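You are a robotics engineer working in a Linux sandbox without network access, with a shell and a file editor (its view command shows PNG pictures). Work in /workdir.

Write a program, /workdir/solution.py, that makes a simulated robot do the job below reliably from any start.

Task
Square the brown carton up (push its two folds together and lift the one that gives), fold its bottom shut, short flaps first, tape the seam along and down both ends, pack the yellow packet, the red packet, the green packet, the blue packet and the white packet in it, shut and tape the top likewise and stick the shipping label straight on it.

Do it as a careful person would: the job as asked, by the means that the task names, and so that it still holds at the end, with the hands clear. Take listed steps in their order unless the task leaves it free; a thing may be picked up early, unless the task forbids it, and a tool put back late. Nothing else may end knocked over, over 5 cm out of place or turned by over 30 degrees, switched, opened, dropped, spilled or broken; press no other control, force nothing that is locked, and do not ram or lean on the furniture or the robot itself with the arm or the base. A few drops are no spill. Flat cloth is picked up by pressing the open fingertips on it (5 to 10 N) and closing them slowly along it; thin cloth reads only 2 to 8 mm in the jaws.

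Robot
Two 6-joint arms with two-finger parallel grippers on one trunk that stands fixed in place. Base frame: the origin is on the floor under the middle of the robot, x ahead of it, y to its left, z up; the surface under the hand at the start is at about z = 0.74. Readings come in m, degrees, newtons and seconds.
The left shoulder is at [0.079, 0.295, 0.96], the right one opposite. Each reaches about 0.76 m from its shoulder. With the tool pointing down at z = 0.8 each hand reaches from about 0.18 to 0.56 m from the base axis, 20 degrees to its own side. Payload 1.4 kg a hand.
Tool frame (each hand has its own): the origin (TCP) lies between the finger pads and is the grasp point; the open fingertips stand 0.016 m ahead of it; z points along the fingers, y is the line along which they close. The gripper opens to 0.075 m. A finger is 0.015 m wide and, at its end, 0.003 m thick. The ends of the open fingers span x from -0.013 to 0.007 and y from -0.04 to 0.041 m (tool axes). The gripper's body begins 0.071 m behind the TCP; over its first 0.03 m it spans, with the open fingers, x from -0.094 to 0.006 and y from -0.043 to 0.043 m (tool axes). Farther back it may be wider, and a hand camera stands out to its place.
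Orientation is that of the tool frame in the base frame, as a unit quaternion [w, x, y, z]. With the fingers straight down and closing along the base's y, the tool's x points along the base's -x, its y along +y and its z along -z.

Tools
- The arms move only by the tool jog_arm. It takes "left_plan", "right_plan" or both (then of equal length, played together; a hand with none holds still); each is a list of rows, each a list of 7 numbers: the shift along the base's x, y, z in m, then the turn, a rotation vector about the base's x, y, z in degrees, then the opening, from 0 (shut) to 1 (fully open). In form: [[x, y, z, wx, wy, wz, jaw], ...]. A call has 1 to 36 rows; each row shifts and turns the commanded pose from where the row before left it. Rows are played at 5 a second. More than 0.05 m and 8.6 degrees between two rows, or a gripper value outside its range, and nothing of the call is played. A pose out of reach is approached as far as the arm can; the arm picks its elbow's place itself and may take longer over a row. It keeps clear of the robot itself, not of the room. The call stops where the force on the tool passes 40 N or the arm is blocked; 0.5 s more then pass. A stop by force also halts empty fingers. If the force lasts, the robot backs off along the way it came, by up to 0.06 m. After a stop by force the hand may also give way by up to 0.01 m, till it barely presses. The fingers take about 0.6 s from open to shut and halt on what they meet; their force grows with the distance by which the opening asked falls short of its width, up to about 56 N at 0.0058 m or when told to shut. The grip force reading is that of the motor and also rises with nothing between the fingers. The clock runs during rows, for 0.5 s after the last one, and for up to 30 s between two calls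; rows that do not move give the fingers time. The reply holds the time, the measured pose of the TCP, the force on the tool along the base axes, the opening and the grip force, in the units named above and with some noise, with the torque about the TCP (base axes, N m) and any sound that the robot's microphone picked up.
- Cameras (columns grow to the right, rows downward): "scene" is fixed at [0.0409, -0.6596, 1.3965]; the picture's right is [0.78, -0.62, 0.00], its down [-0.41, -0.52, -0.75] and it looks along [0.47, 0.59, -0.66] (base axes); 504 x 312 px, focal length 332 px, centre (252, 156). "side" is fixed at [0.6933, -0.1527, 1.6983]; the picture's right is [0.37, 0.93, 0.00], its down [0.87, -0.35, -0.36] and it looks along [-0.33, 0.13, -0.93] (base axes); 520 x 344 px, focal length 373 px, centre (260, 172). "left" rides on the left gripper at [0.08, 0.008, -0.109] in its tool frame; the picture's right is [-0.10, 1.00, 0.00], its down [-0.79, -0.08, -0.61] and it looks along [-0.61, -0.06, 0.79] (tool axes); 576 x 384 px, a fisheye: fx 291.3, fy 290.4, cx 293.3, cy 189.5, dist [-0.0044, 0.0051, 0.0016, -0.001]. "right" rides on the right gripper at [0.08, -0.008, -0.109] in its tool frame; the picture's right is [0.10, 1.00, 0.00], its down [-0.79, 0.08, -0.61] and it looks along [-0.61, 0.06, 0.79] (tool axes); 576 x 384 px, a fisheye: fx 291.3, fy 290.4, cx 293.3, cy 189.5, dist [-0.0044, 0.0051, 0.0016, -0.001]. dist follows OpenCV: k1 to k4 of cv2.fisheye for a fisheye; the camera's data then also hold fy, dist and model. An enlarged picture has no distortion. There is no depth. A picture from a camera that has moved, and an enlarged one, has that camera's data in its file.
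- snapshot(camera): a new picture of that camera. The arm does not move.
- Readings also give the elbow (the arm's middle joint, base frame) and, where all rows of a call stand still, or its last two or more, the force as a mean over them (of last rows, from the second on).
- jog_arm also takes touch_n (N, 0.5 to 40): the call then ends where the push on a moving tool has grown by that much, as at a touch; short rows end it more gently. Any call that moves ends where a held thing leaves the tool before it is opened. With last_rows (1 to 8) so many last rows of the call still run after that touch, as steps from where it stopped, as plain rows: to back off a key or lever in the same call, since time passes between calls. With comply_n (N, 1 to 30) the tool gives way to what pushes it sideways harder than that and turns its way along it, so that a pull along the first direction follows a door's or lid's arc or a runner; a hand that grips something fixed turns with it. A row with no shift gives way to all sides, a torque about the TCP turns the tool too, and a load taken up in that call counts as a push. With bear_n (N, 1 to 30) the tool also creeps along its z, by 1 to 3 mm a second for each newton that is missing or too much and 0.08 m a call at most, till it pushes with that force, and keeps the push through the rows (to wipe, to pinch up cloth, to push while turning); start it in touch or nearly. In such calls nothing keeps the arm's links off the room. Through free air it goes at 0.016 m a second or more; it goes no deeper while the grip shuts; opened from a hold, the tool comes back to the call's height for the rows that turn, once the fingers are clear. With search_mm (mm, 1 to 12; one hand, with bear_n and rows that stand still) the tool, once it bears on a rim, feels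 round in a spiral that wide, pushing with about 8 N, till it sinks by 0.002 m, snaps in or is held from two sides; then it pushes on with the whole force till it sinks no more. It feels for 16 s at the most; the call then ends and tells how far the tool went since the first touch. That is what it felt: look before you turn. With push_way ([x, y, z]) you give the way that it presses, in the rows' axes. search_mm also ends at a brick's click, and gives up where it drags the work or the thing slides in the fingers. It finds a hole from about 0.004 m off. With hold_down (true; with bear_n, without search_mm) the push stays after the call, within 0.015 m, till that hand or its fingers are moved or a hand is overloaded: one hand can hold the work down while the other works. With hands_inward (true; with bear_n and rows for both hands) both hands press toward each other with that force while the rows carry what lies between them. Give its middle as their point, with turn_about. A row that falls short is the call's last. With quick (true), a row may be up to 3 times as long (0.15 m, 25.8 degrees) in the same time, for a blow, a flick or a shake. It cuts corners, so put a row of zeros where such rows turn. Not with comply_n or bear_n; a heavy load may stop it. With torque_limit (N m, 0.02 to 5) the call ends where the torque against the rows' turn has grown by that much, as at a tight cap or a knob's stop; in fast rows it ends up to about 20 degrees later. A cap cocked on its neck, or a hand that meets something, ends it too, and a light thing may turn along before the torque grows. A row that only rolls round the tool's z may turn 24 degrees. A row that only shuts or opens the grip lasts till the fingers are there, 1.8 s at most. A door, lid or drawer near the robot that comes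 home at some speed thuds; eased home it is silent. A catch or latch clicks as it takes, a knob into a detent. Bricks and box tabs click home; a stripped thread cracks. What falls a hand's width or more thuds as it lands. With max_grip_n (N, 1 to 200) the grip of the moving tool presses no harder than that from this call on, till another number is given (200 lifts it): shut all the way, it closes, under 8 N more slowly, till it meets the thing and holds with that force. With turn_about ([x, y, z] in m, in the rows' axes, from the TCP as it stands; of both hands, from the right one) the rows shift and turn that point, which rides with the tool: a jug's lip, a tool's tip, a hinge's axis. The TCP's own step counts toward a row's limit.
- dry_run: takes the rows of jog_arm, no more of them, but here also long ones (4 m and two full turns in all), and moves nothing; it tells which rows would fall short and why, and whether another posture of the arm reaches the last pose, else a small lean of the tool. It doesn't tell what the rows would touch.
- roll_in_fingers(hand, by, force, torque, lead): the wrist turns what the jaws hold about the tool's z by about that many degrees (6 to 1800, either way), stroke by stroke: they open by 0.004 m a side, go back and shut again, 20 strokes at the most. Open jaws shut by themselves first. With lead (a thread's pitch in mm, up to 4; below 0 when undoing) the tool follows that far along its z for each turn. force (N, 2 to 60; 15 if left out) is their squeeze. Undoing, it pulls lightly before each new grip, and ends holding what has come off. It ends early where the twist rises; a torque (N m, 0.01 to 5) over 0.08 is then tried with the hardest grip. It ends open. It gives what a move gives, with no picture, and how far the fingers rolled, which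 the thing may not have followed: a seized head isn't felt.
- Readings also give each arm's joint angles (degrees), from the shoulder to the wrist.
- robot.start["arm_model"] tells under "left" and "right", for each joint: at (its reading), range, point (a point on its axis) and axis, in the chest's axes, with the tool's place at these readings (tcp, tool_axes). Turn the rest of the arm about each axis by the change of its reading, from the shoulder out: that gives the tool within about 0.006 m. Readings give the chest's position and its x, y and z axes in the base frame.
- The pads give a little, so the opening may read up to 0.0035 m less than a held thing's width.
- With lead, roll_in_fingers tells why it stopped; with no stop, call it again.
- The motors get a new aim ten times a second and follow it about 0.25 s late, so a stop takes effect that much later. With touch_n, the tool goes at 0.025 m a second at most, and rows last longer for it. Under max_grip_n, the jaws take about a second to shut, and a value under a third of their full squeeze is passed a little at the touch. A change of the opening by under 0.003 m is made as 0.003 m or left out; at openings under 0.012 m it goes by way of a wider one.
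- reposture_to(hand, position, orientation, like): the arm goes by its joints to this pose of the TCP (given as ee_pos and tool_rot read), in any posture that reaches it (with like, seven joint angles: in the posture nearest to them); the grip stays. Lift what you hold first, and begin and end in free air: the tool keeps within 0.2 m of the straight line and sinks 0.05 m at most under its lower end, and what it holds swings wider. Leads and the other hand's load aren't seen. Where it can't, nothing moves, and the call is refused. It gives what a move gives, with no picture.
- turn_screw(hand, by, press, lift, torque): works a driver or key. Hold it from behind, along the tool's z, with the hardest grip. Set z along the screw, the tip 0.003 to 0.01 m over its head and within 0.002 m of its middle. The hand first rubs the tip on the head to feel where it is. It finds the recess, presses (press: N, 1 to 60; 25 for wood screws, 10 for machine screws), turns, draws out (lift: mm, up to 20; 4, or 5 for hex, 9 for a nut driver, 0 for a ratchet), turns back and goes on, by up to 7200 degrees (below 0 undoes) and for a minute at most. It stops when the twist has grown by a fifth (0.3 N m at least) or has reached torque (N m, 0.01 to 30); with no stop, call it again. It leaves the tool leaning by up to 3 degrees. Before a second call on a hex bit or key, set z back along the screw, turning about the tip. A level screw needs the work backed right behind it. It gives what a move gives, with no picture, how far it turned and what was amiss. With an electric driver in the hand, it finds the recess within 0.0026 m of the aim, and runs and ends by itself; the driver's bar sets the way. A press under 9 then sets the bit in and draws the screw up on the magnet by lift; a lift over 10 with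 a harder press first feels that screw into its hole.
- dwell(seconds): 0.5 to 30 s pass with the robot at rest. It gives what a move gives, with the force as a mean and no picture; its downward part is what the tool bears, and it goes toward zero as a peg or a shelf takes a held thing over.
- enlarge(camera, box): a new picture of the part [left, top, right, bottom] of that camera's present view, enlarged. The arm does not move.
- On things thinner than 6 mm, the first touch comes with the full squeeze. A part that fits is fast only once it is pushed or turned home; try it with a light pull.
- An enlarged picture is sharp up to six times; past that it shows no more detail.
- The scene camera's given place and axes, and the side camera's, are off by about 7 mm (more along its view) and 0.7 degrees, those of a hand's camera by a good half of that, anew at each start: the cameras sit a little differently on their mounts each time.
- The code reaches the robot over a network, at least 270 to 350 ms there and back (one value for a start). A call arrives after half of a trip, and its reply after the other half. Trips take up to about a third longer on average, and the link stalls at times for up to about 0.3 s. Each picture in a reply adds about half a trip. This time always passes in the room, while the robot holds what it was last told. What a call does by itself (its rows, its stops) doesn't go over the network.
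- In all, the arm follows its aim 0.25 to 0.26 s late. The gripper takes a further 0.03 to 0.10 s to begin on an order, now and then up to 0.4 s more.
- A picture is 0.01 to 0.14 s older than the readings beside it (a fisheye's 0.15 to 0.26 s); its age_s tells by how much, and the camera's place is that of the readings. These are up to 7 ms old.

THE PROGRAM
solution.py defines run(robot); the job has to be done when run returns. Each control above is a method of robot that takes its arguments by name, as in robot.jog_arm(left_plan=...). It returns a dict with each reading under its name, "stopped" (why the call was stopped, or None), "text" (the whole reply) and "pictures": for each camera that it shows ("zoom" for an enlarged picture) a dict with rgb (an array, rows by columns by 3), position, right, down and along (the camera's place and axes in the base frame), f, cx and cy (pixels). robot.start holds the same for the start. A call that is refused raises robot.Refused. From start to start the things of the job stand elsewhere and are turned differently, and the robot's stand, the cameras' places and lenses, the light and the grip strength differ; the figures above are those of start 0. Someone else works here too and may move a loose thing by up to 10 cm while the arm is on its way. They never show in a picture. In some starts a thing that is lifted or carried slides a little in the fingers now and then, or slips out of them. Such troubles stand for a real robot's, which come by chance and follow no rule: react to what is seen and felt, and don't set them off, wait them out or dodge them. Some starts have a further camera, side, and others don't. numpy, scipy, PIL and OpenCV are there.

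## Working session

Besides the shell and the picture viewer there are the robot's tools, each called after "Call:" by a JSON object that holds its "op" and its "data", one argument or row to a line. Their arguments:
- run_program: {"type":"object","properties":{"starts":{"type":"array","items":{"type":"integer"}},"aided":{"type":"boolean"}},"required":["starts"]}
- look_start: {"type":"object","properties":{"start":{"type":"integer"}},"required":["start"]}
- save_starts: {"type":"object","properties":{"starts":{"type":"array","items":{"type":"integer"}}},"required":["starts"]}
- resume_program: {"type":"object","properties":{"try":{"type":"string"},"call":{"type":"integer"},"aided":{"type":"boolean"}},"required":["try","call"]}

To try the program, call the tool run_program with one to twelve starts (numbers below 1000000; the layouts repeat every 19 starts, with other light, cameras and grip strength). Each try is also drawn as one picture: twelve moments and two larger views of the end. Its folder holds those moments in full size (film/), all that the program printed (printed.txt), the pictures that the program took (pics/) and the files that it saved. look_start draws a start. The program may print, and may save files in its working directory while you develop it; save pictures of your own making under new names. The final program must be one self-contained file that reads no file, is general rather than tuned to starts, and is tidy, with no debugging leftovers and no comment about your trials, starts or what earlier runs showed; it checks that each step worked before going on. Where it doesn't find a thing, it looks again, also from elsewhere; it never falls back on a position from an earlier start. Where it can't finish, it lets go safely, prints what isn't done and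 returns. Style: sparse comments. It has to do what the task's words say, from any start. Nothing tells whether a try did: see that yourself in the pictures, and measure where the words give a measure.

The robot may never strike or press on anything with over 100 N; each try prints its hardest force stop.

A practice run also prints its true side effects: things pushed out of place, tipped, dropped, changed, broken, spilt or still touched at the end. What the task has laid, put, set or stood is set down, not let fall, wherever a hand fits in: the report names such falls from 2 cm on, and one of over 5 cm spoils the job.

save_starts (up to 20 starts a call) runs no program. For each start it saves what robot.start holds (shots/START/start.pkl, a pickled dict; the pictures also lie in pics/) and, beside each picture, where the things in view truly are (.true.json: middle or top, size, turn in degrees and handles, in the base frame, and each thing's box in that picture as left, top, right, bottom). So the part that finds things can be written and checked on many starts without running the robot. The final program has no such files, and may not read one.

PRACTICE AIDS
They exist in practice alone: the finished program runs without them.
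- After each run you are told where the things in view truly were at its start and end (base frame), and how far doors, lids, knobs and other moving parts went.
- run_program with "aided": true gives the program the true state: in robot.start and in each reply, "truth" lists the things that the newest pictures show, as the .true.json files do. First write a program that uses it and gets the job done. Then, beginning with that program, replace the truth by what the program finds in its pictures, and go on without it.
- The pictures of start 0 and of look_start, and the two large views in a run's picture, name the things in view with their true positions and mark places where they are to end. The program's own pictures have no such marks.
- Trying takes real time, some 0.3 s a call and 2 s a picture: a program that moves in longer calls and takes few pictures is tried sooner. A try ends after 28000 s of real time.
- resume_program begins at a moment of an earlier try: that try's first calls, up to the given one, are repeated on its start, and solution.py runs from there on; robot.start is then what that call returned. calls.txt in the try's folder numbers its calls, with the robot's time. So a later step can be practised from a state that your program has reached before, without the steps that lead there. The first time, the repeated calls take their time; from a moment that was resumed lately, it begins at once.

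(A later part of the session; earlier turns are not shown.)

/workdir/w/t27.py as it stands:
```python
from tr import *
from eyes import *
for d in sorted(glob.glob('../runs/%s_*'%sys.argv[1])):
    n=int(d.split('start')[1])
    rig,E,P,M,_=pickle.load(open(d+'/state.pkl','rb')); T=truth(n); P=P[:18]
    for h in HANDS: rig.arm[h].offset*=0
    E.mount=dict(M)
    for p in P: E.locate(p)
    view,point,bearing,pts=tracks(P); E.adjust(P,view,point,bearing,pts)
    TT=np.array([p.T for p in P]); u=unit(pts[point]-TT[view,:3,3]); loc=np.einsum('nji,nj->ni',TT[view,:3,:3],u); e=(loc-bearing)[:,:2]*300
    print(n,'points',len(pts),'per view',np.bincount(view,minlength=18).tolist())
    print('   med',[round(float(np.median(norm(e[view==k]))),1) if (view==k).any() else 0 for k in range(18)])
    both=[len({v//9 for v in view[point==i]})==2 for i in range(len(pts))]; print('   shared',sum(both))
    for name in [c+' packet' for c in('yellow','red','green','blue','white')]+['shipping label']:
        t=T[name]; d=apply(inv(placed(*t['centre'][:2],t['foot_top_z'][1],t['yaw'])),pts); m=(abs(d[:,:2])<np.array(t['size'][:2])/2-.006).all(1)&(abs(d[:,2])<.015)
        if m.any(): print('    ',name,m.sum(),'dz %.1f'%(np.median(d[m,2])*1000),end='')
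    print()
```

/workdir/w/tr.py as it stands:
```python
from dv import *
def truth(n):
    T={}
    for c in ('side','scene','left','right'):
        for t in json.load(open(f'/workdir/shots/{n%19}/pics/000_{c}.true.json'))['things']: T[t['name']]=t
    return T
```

Call:
{"op": "run_program", "data": {
  "starts": [5,107],
  "aided": true
}}

```text
start 5: the program ran to its end; ended at 84 s after 38 calls; force stops 0; side effects: none; picture: runs/061_start5/film.png
truly, at the start (base frame, m): brown carton middle [0.415, -0.193, 0.742], turned -93.0 degrees; yellow packet middle [0.315, 0.009, 0.757], turned 111.0 degrees; brown carton inside top [0.371, -0.191, 0.828], turned -93.0 degrees; red packet middle [0.354, 0.14, 0.757], turned 165.0 degrees; green packet middle [0.471, 0.009, 0.757], turned 63.0 degrees; blue packet middle [0.453, 0.129, 0.757], turned -85.0 degrees; white packet middle [0.639, -0.169, 0.757], turned -111.0 degrees; shipping label middle [0.706, 0.071, 0.815], turned -119.0 degrees; brown carton left bottom flap middle [0.327, -0.153, 0.749], turned to 0.0 degrees (shut 90.0, open 0.0); brown carton front bottom flap middle [0.321, -0.188, 0.742], turned to 0.0 degrees (shut 90.0, open 0.0); brown carton left wall middle [0.417, -0.158, 0.749], turned to 2.0 degrees (shut 90.0, open 0.0); brown carton back bottom flap middle [0.312, -0.357, 0.752], turned to 0.0 degrees (shut 90.0, open 0.0); brown carton left top flap middle [0.507, -0.163, 0.749], turned to 0.0 degrees (shut 90.0, open 0.0); brown carton back wall middle [0.405, -0.363, 0.752], turned to 178.0 degrees (shut 90.0, open 0.0); brown carton front top flap middle [0.509, -0.199, 0.742], turned to 0.0 degrees (shut 90.0, open 0.0); brown carton back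 top flap middle [0.499, -0.368, 0.752], turned to 0.0 degrees (shut 90.0, open 0.0)
truly, at the end (base frame, m): brown carton middle [0.415, -0.193, 0.742], turned -93.0 degrees; yellow packet middle [0.315, 0.009, 0.757], turned 111.0 degrees; brown carton inside top [0.371, -0.191, 0.828], turned -93.0 degrees; red packet middle [0.354, 0.14, 0.757], turned 165.0 degrees; green packet middle [0.471, 0.009, 0.757], turned 63.0 degrees; blue packet middle [0.453, 0.129, 0.757], turned -85.0 degrees; white packet middle [0.639, -0.169, 0.757], turned -111.0 degrees; shipping label middle [0.706, 0.071, 0.815], turned -119.0 degrees; brown carton back bottom flap middle [0.312, -0.357, 0.752], turned to 0.0 degrees (shut 90.0, open 0.0); brown carton back wall middle [0.405, -0.363, 0.752], turned to 178.0 degrees (shut 90.0, open 0.0); brown carton back top flap middle [0.499, -0.368, 0.752], turned to 0.0 degrees (shut 90.0, open 0.0); guide bush middle [0.543, 0.46, 0.749], turned -90.0 degrees; plunger middle [0.543, 0.53, 0.786], turned -90.0 degrees; black pommel middle [0.543, 0.398, 0.754], turned 180.0 degrees; red tape gun middle [0.527, -0.588, 0.769], turned 3.0 degrees; brown carton front bottom flap middle [0.321, -0.188, 0.742], turned to 0.0 degrees (shut 90.0, open 0.0)
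truly, parts that move: brown carton left bottom flap turns from 90 (shut) to 0 (open) degrees: 0 at the start, 0 to 0 on the way, 0 at the end; brown carton front bottom flap turns from 90 (shut) to 0 (open) degrees: 0 at the start, 0 to 0 on the way, 0 at the end; brown carton left wall turns from 90 (shut) to 0 (open) degrees: 2 at the start, 2 to 2 on the way, 2 at the end; brown carton back bottom flap turns from 90 (shut) to 0 (open) degrees: 0 at the start, 0 to 0 on the way, 0 at the end; brown carton left top flap turns from 90 (shut) to 0 (open) degrees: 0 at the start, 0 to 0 on the way, 0 at the end; brown carton back wall turns from 90 (shut) to 0 (open) degrees: 178 at the start, 178 to 178 on the way, 178 at the end; brown carton front top flap turns from 90 (shut) to 0 (open) degrees: 0 at the start, 0 to 0 on the way, 0 at the end; brown carton back top flap turns from 90 (shut) to 0 (open) degrees: 0 at the start, 0 to 0 on the way, 0 at the end

start 107: the program ran to its end; ended at 84 s after 38 calls; force stops 0; side effects: none; picture: runs/061_start107/film.png
truly, at the start (base frame, m): brown carton middle [0.331, -0.113, 0.742], turned -69.0 degrees; yellow packet middle [0.237, 0.094, 0.757], turned -118.0 degrees; brown carton inside top [0.289, -0.129, 0.828], turned -69.0 degrees; red packet middle [0.251, 0.258, 0.757], turned -127.0 degrees; green packet middle [0.382, 0.134, 0.757], turned -98.0 degrees; blue packet middle [0.445, 0.248, 0.757], turned -7.0 degrees; white packet middle [0.458, 0.118, 0.757], turned -93.0 degrees; shipping label middle [0.6, 0.171, 0.815], turned -116.0 degrees; brown carton left wall middle [0.318, -0.08, 0.749], turned to 2.0 degrees (shut 90.0, open 0.0); brown carton left bottom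 flap middle [0.234, -0.112, 0.749], turned to 0.0 degrees (shut 90.0, open 0.0); brown carton front bottom flap middle [0.243, -0.146, 0.742], turned to 0.0 degrees (shut 90.0, open 0.0); brown carton left top flap middle [0.402, -0.047, 0.749], turned to 0.0 degrees (shut 90.0, open 0.0); brown carton front top flap middle [0.418, -0.079, 0.742], turned to 0.0 degrees (shut 90.0, open 0.0); brown carton back wall middle [0.392, -0.271, 0.752], turned to 178.0 degrees (shut 90.0, open 0.0); brown carton back bottom flap middle [0.304, -0.305, 0.752], turned to 0.0 degrees (shut 90.0, open 0.0); brown carton back top flap middle [0.479, -0.237, 0.752], turned to 0.0 degrees (shut 90.0, open 0.0)
truly, at the end (base frame, m): brown carton middle [0.331, -0.113, 0.742], turned -69.0 degrees; yellow packet middle [0.237, 0.094, 0.757], turned -118.0 degrees; brown carton inside top [0.289, -0.129, 0.828], turned -69.0 degrees; red packet middle [0.251, 0.258, 0.757], turned -127.0 degrees; green packet middle [0.382, 0.134, 0.757], turned -98.0 degrees; blue packet middle [0.445, 0.248, 0.757], turned -7.0 degrees; white packet middle [0.458, 0.118, 0.757], turned -93.0 degrees; shipping label middle [0.6, 0.171, 0.815], turned -116.0 degrees; red tape gun middle [0.431, -0.491, 0.769], turned 5.0 degrees; black pommel middle [0.443, 0.498, 0.754], turned 180.0 degrees; guide bush middle [0.443, 0.56, 0.749], turned -90.0 degrees; brown carton back bottom flap middle [0.304, -0.305, 0.752], turned to 0.0 degrees (shut 90.0, open 0.0); plunger middle [0.443, 0.63, 0.786], turned -90.0 degrees; brown carton back wall middle [0.392, -0.271, 0.752], turned to 178.0 degrees (shut 90.0, open 0.0); black pommel middle [0.523, 0.498, 0.754], turned 180.0 degrees; guide bush middle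 [0.523, 0.56, 0.749], turned -90.0 degrees
truly, parts that move: brown carton left wall turns from 90 (shut) to 0 (open) degrees: 2 at the start, 2 to 2 on the way, 2 at the end; brown carton left bottom flap turns from 90 (shut) to 0 (open) degrees: 0 at the start, 0 to 0 on the way, 0 at the end; brown carton front bottom flap turns from 90 (shut) to 0 (open) degrees: 0 at the start, 0 to 0 on the way, 0 at the end; brown carton left top flap turns from 90 (shut) to 0 (open) degrees: 0 at the start, 0 to 0 on the way, 0 at the end; brown carton front top flap turns from 90 (shut) to 0 (open) degrees: 0 at the start, 0 to 0 on the way, 0 at the end; brown carton back wall turns from 90 (shut) to 0 (open) degrees: 178 at the start, 178 to 178 on the way, 178 at the end; brown carton back bottom flap turns from 90 (shut) to 0 (open) degrees: 0 at the start, 0 to 0 on the way, 0 at the end; brown carton back top flap turns from 90 (shut) to 0 (open) degrees: 0 at the start, 0 to 0 on the way, 0 at the end
```

```bash
cd /workdir; cat runs/061*/log.txt; cd w; python3 t27.py 061
```

```text
l 0.00/0.0 l 0.00/0.0 l 0.00/0.0 l 0.00/0.0 l 0.00/0.0 l 0.00/0.0 l 0.00/0.0 l 0.00/0.0 l 0.00/0.0 r 0.00/0.0 r 0.00/0.0 r 0.00/0.0 r 0.00/0.0 r 0.00/0.0 r 0.00/0.0 r 0.00/0.0 r 0.00/0.0 r 0.00/0.0 t 83.0
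left [ 0.38  0.05 -0.03 -2.44 -0.22  0.09] [ 3.9  0.1 -3.5] [0.05 0.16 0.01] [159. 166. 163.]
right [-0.34  0.22  0.13 -1.6  -0.56 -3.58] [ 3.2  1.5 -0.1] [-0.12  0.23  0.01] [143. 150. 148.]
l 0.00/0.0 l 0.00/0.0 l 0.00/0.0 l 0.00/0.0 l 0.00/0.0 l 0.00/0.0 l 0.00/0.0 l 0.00/0.0 l 0.00/0.0 r 0.00/0.0 r 0.00/0.0 r 0.00/0.0 r 0.00/0.0 r 0.00/0.0 r 0.00/0.0 r 0.00/0.0 r 0.00/0.0 r 0.00/0.0 t 83.3
left [-0.45  0.17  0.22  0.89  0.28 -1.21] [-0.1 -0.5 -3.4] [-0.06 -0.08 -0.03] [157. 164. 161.]
right [ 0.94  0.09 -0.14 -0.14  0.91 -1.63] [-1.4  2.5  1.5] [-0.23 -0.02 -0.02] [142. 152. 150.]
107 points 291 per view [108, 84, 80, 121, 120, 98, 98, 76, 80, 21, 41, 53, 18, 83, 81, 79, 36, 19]
   med [0.4, 2.3, 0.3, 0.4, 0.6, 3.3, 0.3, 0.6, 0.6, 1.2, 3.7, 0.4, 2.6, 0.7, 1.0, 0.4, 1.0, 0.2]
   shared 189
     yellow packet 8 dz 2.7     red packet 23 dz -0.7     green packet 26 dz -0.7     blue packet 22 dz -2.6     white packet 46 dz -1.1     shipping label 15 dz -5.3
5 points 360 per view [93, 72, 109, 105, 159, 92, 116, 85, 94, 41, 61, 81, 67, 141, 77, 99, 58, 38]
   med [0.4, 0.4, 0.3, 0.6, 1.0, 2.0, 0.3, 0.5, 0.9, 1.0, 0.8, 1.3, 0.3, 0.6, 1.8, 0.3, 0.6, 0.4]
   shared 284
     yellow packet 12 dz 3.8     red packet 46 dz 1.0     green packet 48 dz 0.3     blue packet 38 dz 0.3     white packet 24 dz -0.5     shipping label 10 dz -2.2
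```

```bash
cd /workdir; ls; wc -l src/*.py
```

```text
last
old
pics
runs
shots
solution.py
src
start0
w
  145 src/arm.py
  213 src/eyes.py
  156 src/geo.py
  226 src/rig.py
  740 total
```

```bash
cd /workdir; cat src/geo.py src/arm.py
```

```text
"""Squares up a flat carton, tapes its bottom, packs five packets, tapes its top and labels it."""
import itertools
import math
import re

import cv2
import numpy as np
from scipy.sparse.csgraph import dijkstra
from scipy.spatial.transform import Rotation

X, Y, Z = np.eye(3)
HANDS = ('left', 'right')
SIDE = {'left': -1, 'right': 1}
OTHER = {'left': 'right', 'right': 'left'}
TABLE = 0.74


class Trouble(Exception):
    """A step did not go as it should."""


# ---------------------------------------------------------------- geometry

def vec(*a):
    return np.array(a, float)


def sin(deg):
    return math.sin(math.radians(deg))


def cos(deg):
    return math.cos(math.radians(deg))


def tan(deg):
    return math.tan(math.radians(deg))


def norm(v):
    return np.linalg.norm(v, axis=-1)


def dot(a, b):
    return np.sum(a * b, -1)


def unit(v):
    return v / (norm(v)[..., None] + 1e-12)


def rotv(v):
    return cv2.Rodrigues(np.asarray(v, float))[0]


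def rot(axis, deg):
    return rotv(unit(axis) * math.radians(deg))


def logr(R):
    return Rotation.from_matrix(R).as_rotvec()


def angle(A, B):
    return math.degrees(math.acos(np.clip((np.sum(A[:3, :3] * B[:3, :3]) - 1) / 2, -1, 1)))


def pose(p=(0, 0, 0), R=np.eye(3)):
    T = np.eye(4)
    T[:3, :3] = R
    T[:3, 3] = p
    return T


def placed(x, y, z, yaw):
    """Upright pose; the arguments may be arrays."""
    x, y, z, a = np.broadcast_arrays(x, y, z, np.radians(yaw))
    T = np.zeros(x.shape + (4, 4))
    T[..., 0, 0] = T[..., 1, 1] = np.cos(a)
    T[..., 1, 0], T[..., 0, 1] = np.sin(a), -np.sin(a)
    T[..., 2, 2] = T[..., 3, 3] = 1
    T[..., :3, 3] = np.stack([x, y, z], -1)
    return T


def inv(T):
    R = T[:3, :3].T
    return pose(-R @ T[:3, 3], R)


def apply(T, P):
    P = np.asarray(P, float)
    if P.ndim == 1:
        return T[..., :3, :3] @ P + T[..., :3, 3]
    return P @ np.swapaxes(T[..., :3, :3], -1, -2) + T[..., None, :3, 3]


def about(point, axis, deg):
    R = rot(axis, deg)
    return pose(point - R @ point, R)


def shifted(T, d):
    T = np.array(T)
    T[..., :3, 3] += d
    return T


def backed(T, d):
    """T drawn back along its fingers."""
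    return shifted(T, -d * T[..., :3, 2])


def tool(z, x):
    """Orientation with the fingers along z and the camera side as near to x as can be."""
    z = unit(z)
    x = unit(x - np.dot(x, z) * z)
    return np.column_stack([x, np.cross(z, x), z])


def tip(p, R):
    """Tool pose that has the fingers' ends at p."""
    return pose(p - R[:, 2] * 0.016, R)


def blend(A, B, s):
    w = logr(B[:3, :3] @ A[:3, :3].T)
    return pose(A[:3, 3] + s * (B[:3, 3] - A[:3, 3]), rotv(s * w) @ A[:3, :3])


def wrap(a, period=360.0):
    return (a + period / 2) % period - period / 2


def heading(v):
    return math.degrees(math.atan2(v[1], v[0]))


def level(deg):
    return vec(cos(deg), sin(deg), 0)


def grid(*axes):
    return np.stack(np.meshgrid(*axes, indexing='ij'), -1).reshape(-1, len(axes)).astype(float)


class Box:
    def __init__(self, T, size):
        self.T, self.half = T, np.asarray(size, float) / 2

    def distance(self, P):
        d = np.abs((P - self.T[:3, 3]) @ self.T[:3, :3]) - self.half
        return norm(np.maximum(d, 0)) + np.minimum(d.max(-1), 0)

    def corners(self):
        return apply(self.T, grid(*[(-h, h) for h in self.half]))
from geo import *

# ---------------------------------------------------------------- kinematics

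UPPER, FORE, RISE, WRIST = 0.264, 0.245, 0.06, 0.074
TCP_FROM_WRIST = vec(0.044, 0, 0.1664)
STIFFNESS = vec(1.8, 4, 4, 0.33, 0.19, 0.2)
STROKE = 0.075
FINGERTIP = vec(0, 0, 0.016)
DOWN = tool(-Z, -X)

HULL_BALLS = np.array([
    [0, 0, 0.008, 0.008], [-0.008, 0, -0.01, 0.016], [-0.02, 0, -0.035, 0.03],
    [-0.02, 0.025, -0.07, 0.03], [-0.02, -0.025, -0.07, 0.03], [-0.07, 0.025, -0.07, 0.028],
    [-0.07, -0.025, -0.07, 0.028], [-0.044, 0, -0.11, 0.033], [-0.044, 0, -0.145, 0.036],
    [0.02, 0, -0.12, 0.01], [0.05, 0, -0.12, 0.01], [0.085, 0, -0.12, 0.017]])
FINGER_BALLS = np.array([[x, r, z, r] for z, r, xs in (
    (0.013, 0.0025, (0.004, -0.005)), (0.002, 0.0035, (0.003, -0.015)), (-0.011, 0.0045, (0.002, -0.012, -0.027)),
    (-0.026, 0.007, (-0.001, -0.02, -0.039)), (-0.043, 0.0095, (-0.003, -0.03, -0.057)),
    (-0.061, 0.011, (-0.005, -0.032, -0.058, -0.083))) for x in xs])
PLATE_BALLS = np.array([[x, y, -0.08, 0.012] for x in (-0.005, -0.044, -0.083) for y in (-0.032, 0, 0.032)])
LEANS = np.array([np.eye(3)] + [rot(axis, a) for a in (2, 4, 6, 9, 12, 15, 19, 24, 30, 37, 45, 55)
                                for axis in grid(*[(-1, 0, 1)] * 3) if axis.any()])


def hand_balls(opening):
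    finger = FINGER_BALLS + (0, opening / 2, 0, 0)
    return np.vstack([finger, finger * (1, -1, 1, 1), PLATE_BALLS, HULL_BALLS[7:]])


def carried(T, balls):
    p = apply(T, balls[:, :3])
    return np.concatenate([p, np.broadcast_to(balls[:, 3:], p.shape[:-1] + (1,))], -1)


def gap(A, B):
    d = norm(A[..., :, None, :3] - B[..., None, :, :3])
    return (d - A[..., :, None, 3] - B[..., None, :, 3]).min((-1, -2))


def box_gap(balls, boxes):
    out = np.ones(balls.shape[:-2])
    for box in boxes:
        out = np.minimum(out, (box.distance(balls[..., :3]) - balls[..., 3]).min(-1))
    return out


def trunk_gap(B):
    """Clearance from the room that the robot keeps free round its pole and shelf."""
    pole = np.hypot(B[..., 0], B[..., 1]) - 0.025
    dx, dz = B[..., 0] - 0.165, B[..., 2] - 0.865
    shelf = np.hypot(np.maximum(dx, 0), np.maximum(dz, 0)) + np.minimum(np.maximum(dx, dz), 0)
    return (np.minimum(pole, shelf) - B[..., 3]).min(-1)


class Arm:
    """One arm; poses and joint sets may be stacked."""
    USED = [0, 1, 3, 4, 5, 6]

    def __init__(self, side, model, chest):
        self.s = SIDE[side]
        self.lo, self.hi = np.array(model['range'])[self.USED].T
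        self.base = np.array(model['point'][0]) * (1, 1, 0) + chest
        self.offset = np.zeros(6)

    def frames(self, q):
        """Tool pose, a point on each joint and each joint's axis."""
        a = np.radians(np.asarray(q, float))[..., None]
        s, turn = self.s, self.s * a[..., 0, :]
        out, side = X * np.cos(turn) + Y * np.sin(turn), Y * np.cos(turn) - X * np.sin(turn)

        def ahead(pitch):
            return out * np.cos(pitch) - Z * np.sin(pitch)

        p1 = a[..., 1, :] - np.pi / 2
        p2 = p1 + a[..., 2, :]
        p3 = p2 + a[..., 3, :]
        shoulder = self.base + 0.02 * out
        elbow = shoulder + UPPER * ahead(p1)
        knuckle = elbow + FORE * ahead(p2) + RISE * ahead(p2 - np.pi / 2)
        wrist = knuckle + WRIST * ahead(p3)
        x0 = ahead(p3 + np.pi / 2)
        z = ahead(p3) * np.sin(a[..., 4, :]) + s * side * np.cos(a[..., 4, :])
        x = x0 * np.cos(a[..., 5, :]) + s * np.cross(z, x0) * np.sin(a[..., 5, :])
        T = np.zeros(out.shape[:-1] + (4, 4))
        T[..., :3, :3] = np.stack([x, np.cross(z, x), z], -1)
        T[..., :3, 3] = wrist + T[..., :3, :3] @ TCP_FROM_WRIST
        T[..., 3, 3] = 1
        pts = np.stack([self.base + 0 * out, shoulder, elbow, knuckle, wrist, wrist], -2)
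        return T, pts, np.stack([s * Z + 0 * out, side, side, side, s * x0, s * z], -2)

    def fk(self, q):
        return self.frames(q)[0]

    def ik(self, T):
        """Joint angles for T, and the degrees left to the nearest limit (below 0: out of reach)."""
        T = np.asarray(T)
        x, z = T[..., :3, 0], T[..., :3, 2]
        w = T[..., :3, 3] - T[..., :3, :3] @ TCP_FROM_WRIST - self.base
        turn = np.arctan2(w[..., 1], w[..., 0])
        out = X * np.cos(turn)[..., None] + Y * np.sin(turn)[..., None]
        pitch = np.arctan2(-z[..., 2], dot(z, out))
        x0 = -out * np.sin(pitch)[..., None] - Z * np.cos(pitch)[..., None]
        r = dot(w, out) - 0.02 - WRIST * np.cos(pitch)
        h = w[..., 2] + WRIST * np.sin(pitch)
        fore, kink = math.hypot(FORE, RISE), math.atan2(RISE, FORE)
        c = (r * r + h * h - UPPER ** 2 - fore ** 2) / (2 * UPPER * fore)
        bend = np.arccos(np.clip(c, -1, 1))
        j2 = np.arctan2(r, h) - np.arctan2(fore * np.sin(bend), UPPER + fore * np.cos(bend))
        j3 = bend + kink
        q = np.degrees(np.stack([
            self.s * turn, j2, j3, wrap(pitch - j2 - j3 + np.pi / 2, 2 * np.pi),
            np.arccos(np.clip(self.s * dot(z, np.cross(Z, out)), -1, 1)),
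            self.s * np.arctan2(dot(np.cross(x0, x), z), dot(x0, x))], -1))
        return q, np.minimum(self.margin(q), (0.98 - c) * 150)

    def margin(self, q):
        return np.minimum(q - self.offset - self.lo, self.hi + self.offset - q).min(-1)

    def nearest(self, T, point=FINGERTIP, keep=5):
        """T, leaned about a point of the tool as little as it takes to be in reach."""
        C = np.tile(T, (len(LEANS), 1, 1))
        C[:, :3, :3] = T[:3, :3] @ LEANS
        C[:, :3, 3] = apply(T, point) - C[:, :3, :3] @ point
        margin = self.ik(C)[1]
        first = np.argmax(margin >= min(keep, margin.max()))
        ring = slice(0, 1) if first == 0 else slice(first, first + 26 - (first - 1) % 26)
        return C[ring][margin[ring].argmax()]

    def give(self, q, point, force):
        """How far (degrees) the command has to lead q to exert this force at this point."""
        _, pts, axes = self.frames(q)
        lever = np.asarray(point)[..., None, :] - pts
        return dot(np.cross(axes, lever), np.asarray(force)[..., None, :]) / STIFFNESS

    def balls(self, q, hand=HULL_BALLS):
        """Spheres (x, y, z, radius) that cover the arm; the hand's come last."""
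        T, p, axes = self.frames(q)
        housing = p[..., 4, :] - 0.04 * self.s * axes[..., 4, :]
        parts = []
        for a, b, radius, n in ((p[..., 1, :], p[..., 2, :], 0.042, 6), (p[..., 2, :], p[..., 3, :], 0.04, 7),
                                (housing, p[..., 4, :], 0.037, 2)):
            line = a[..., None, :] + np.linspace(0, 1, n)[:, None] * (b - a)[..., None, :]
            parts.append(np.concatenate([line, np.full(line.shape[:-1] + (1,), radius)], -1))
        return np.concatenate(parts + [carried(T, hand)], -2)
```

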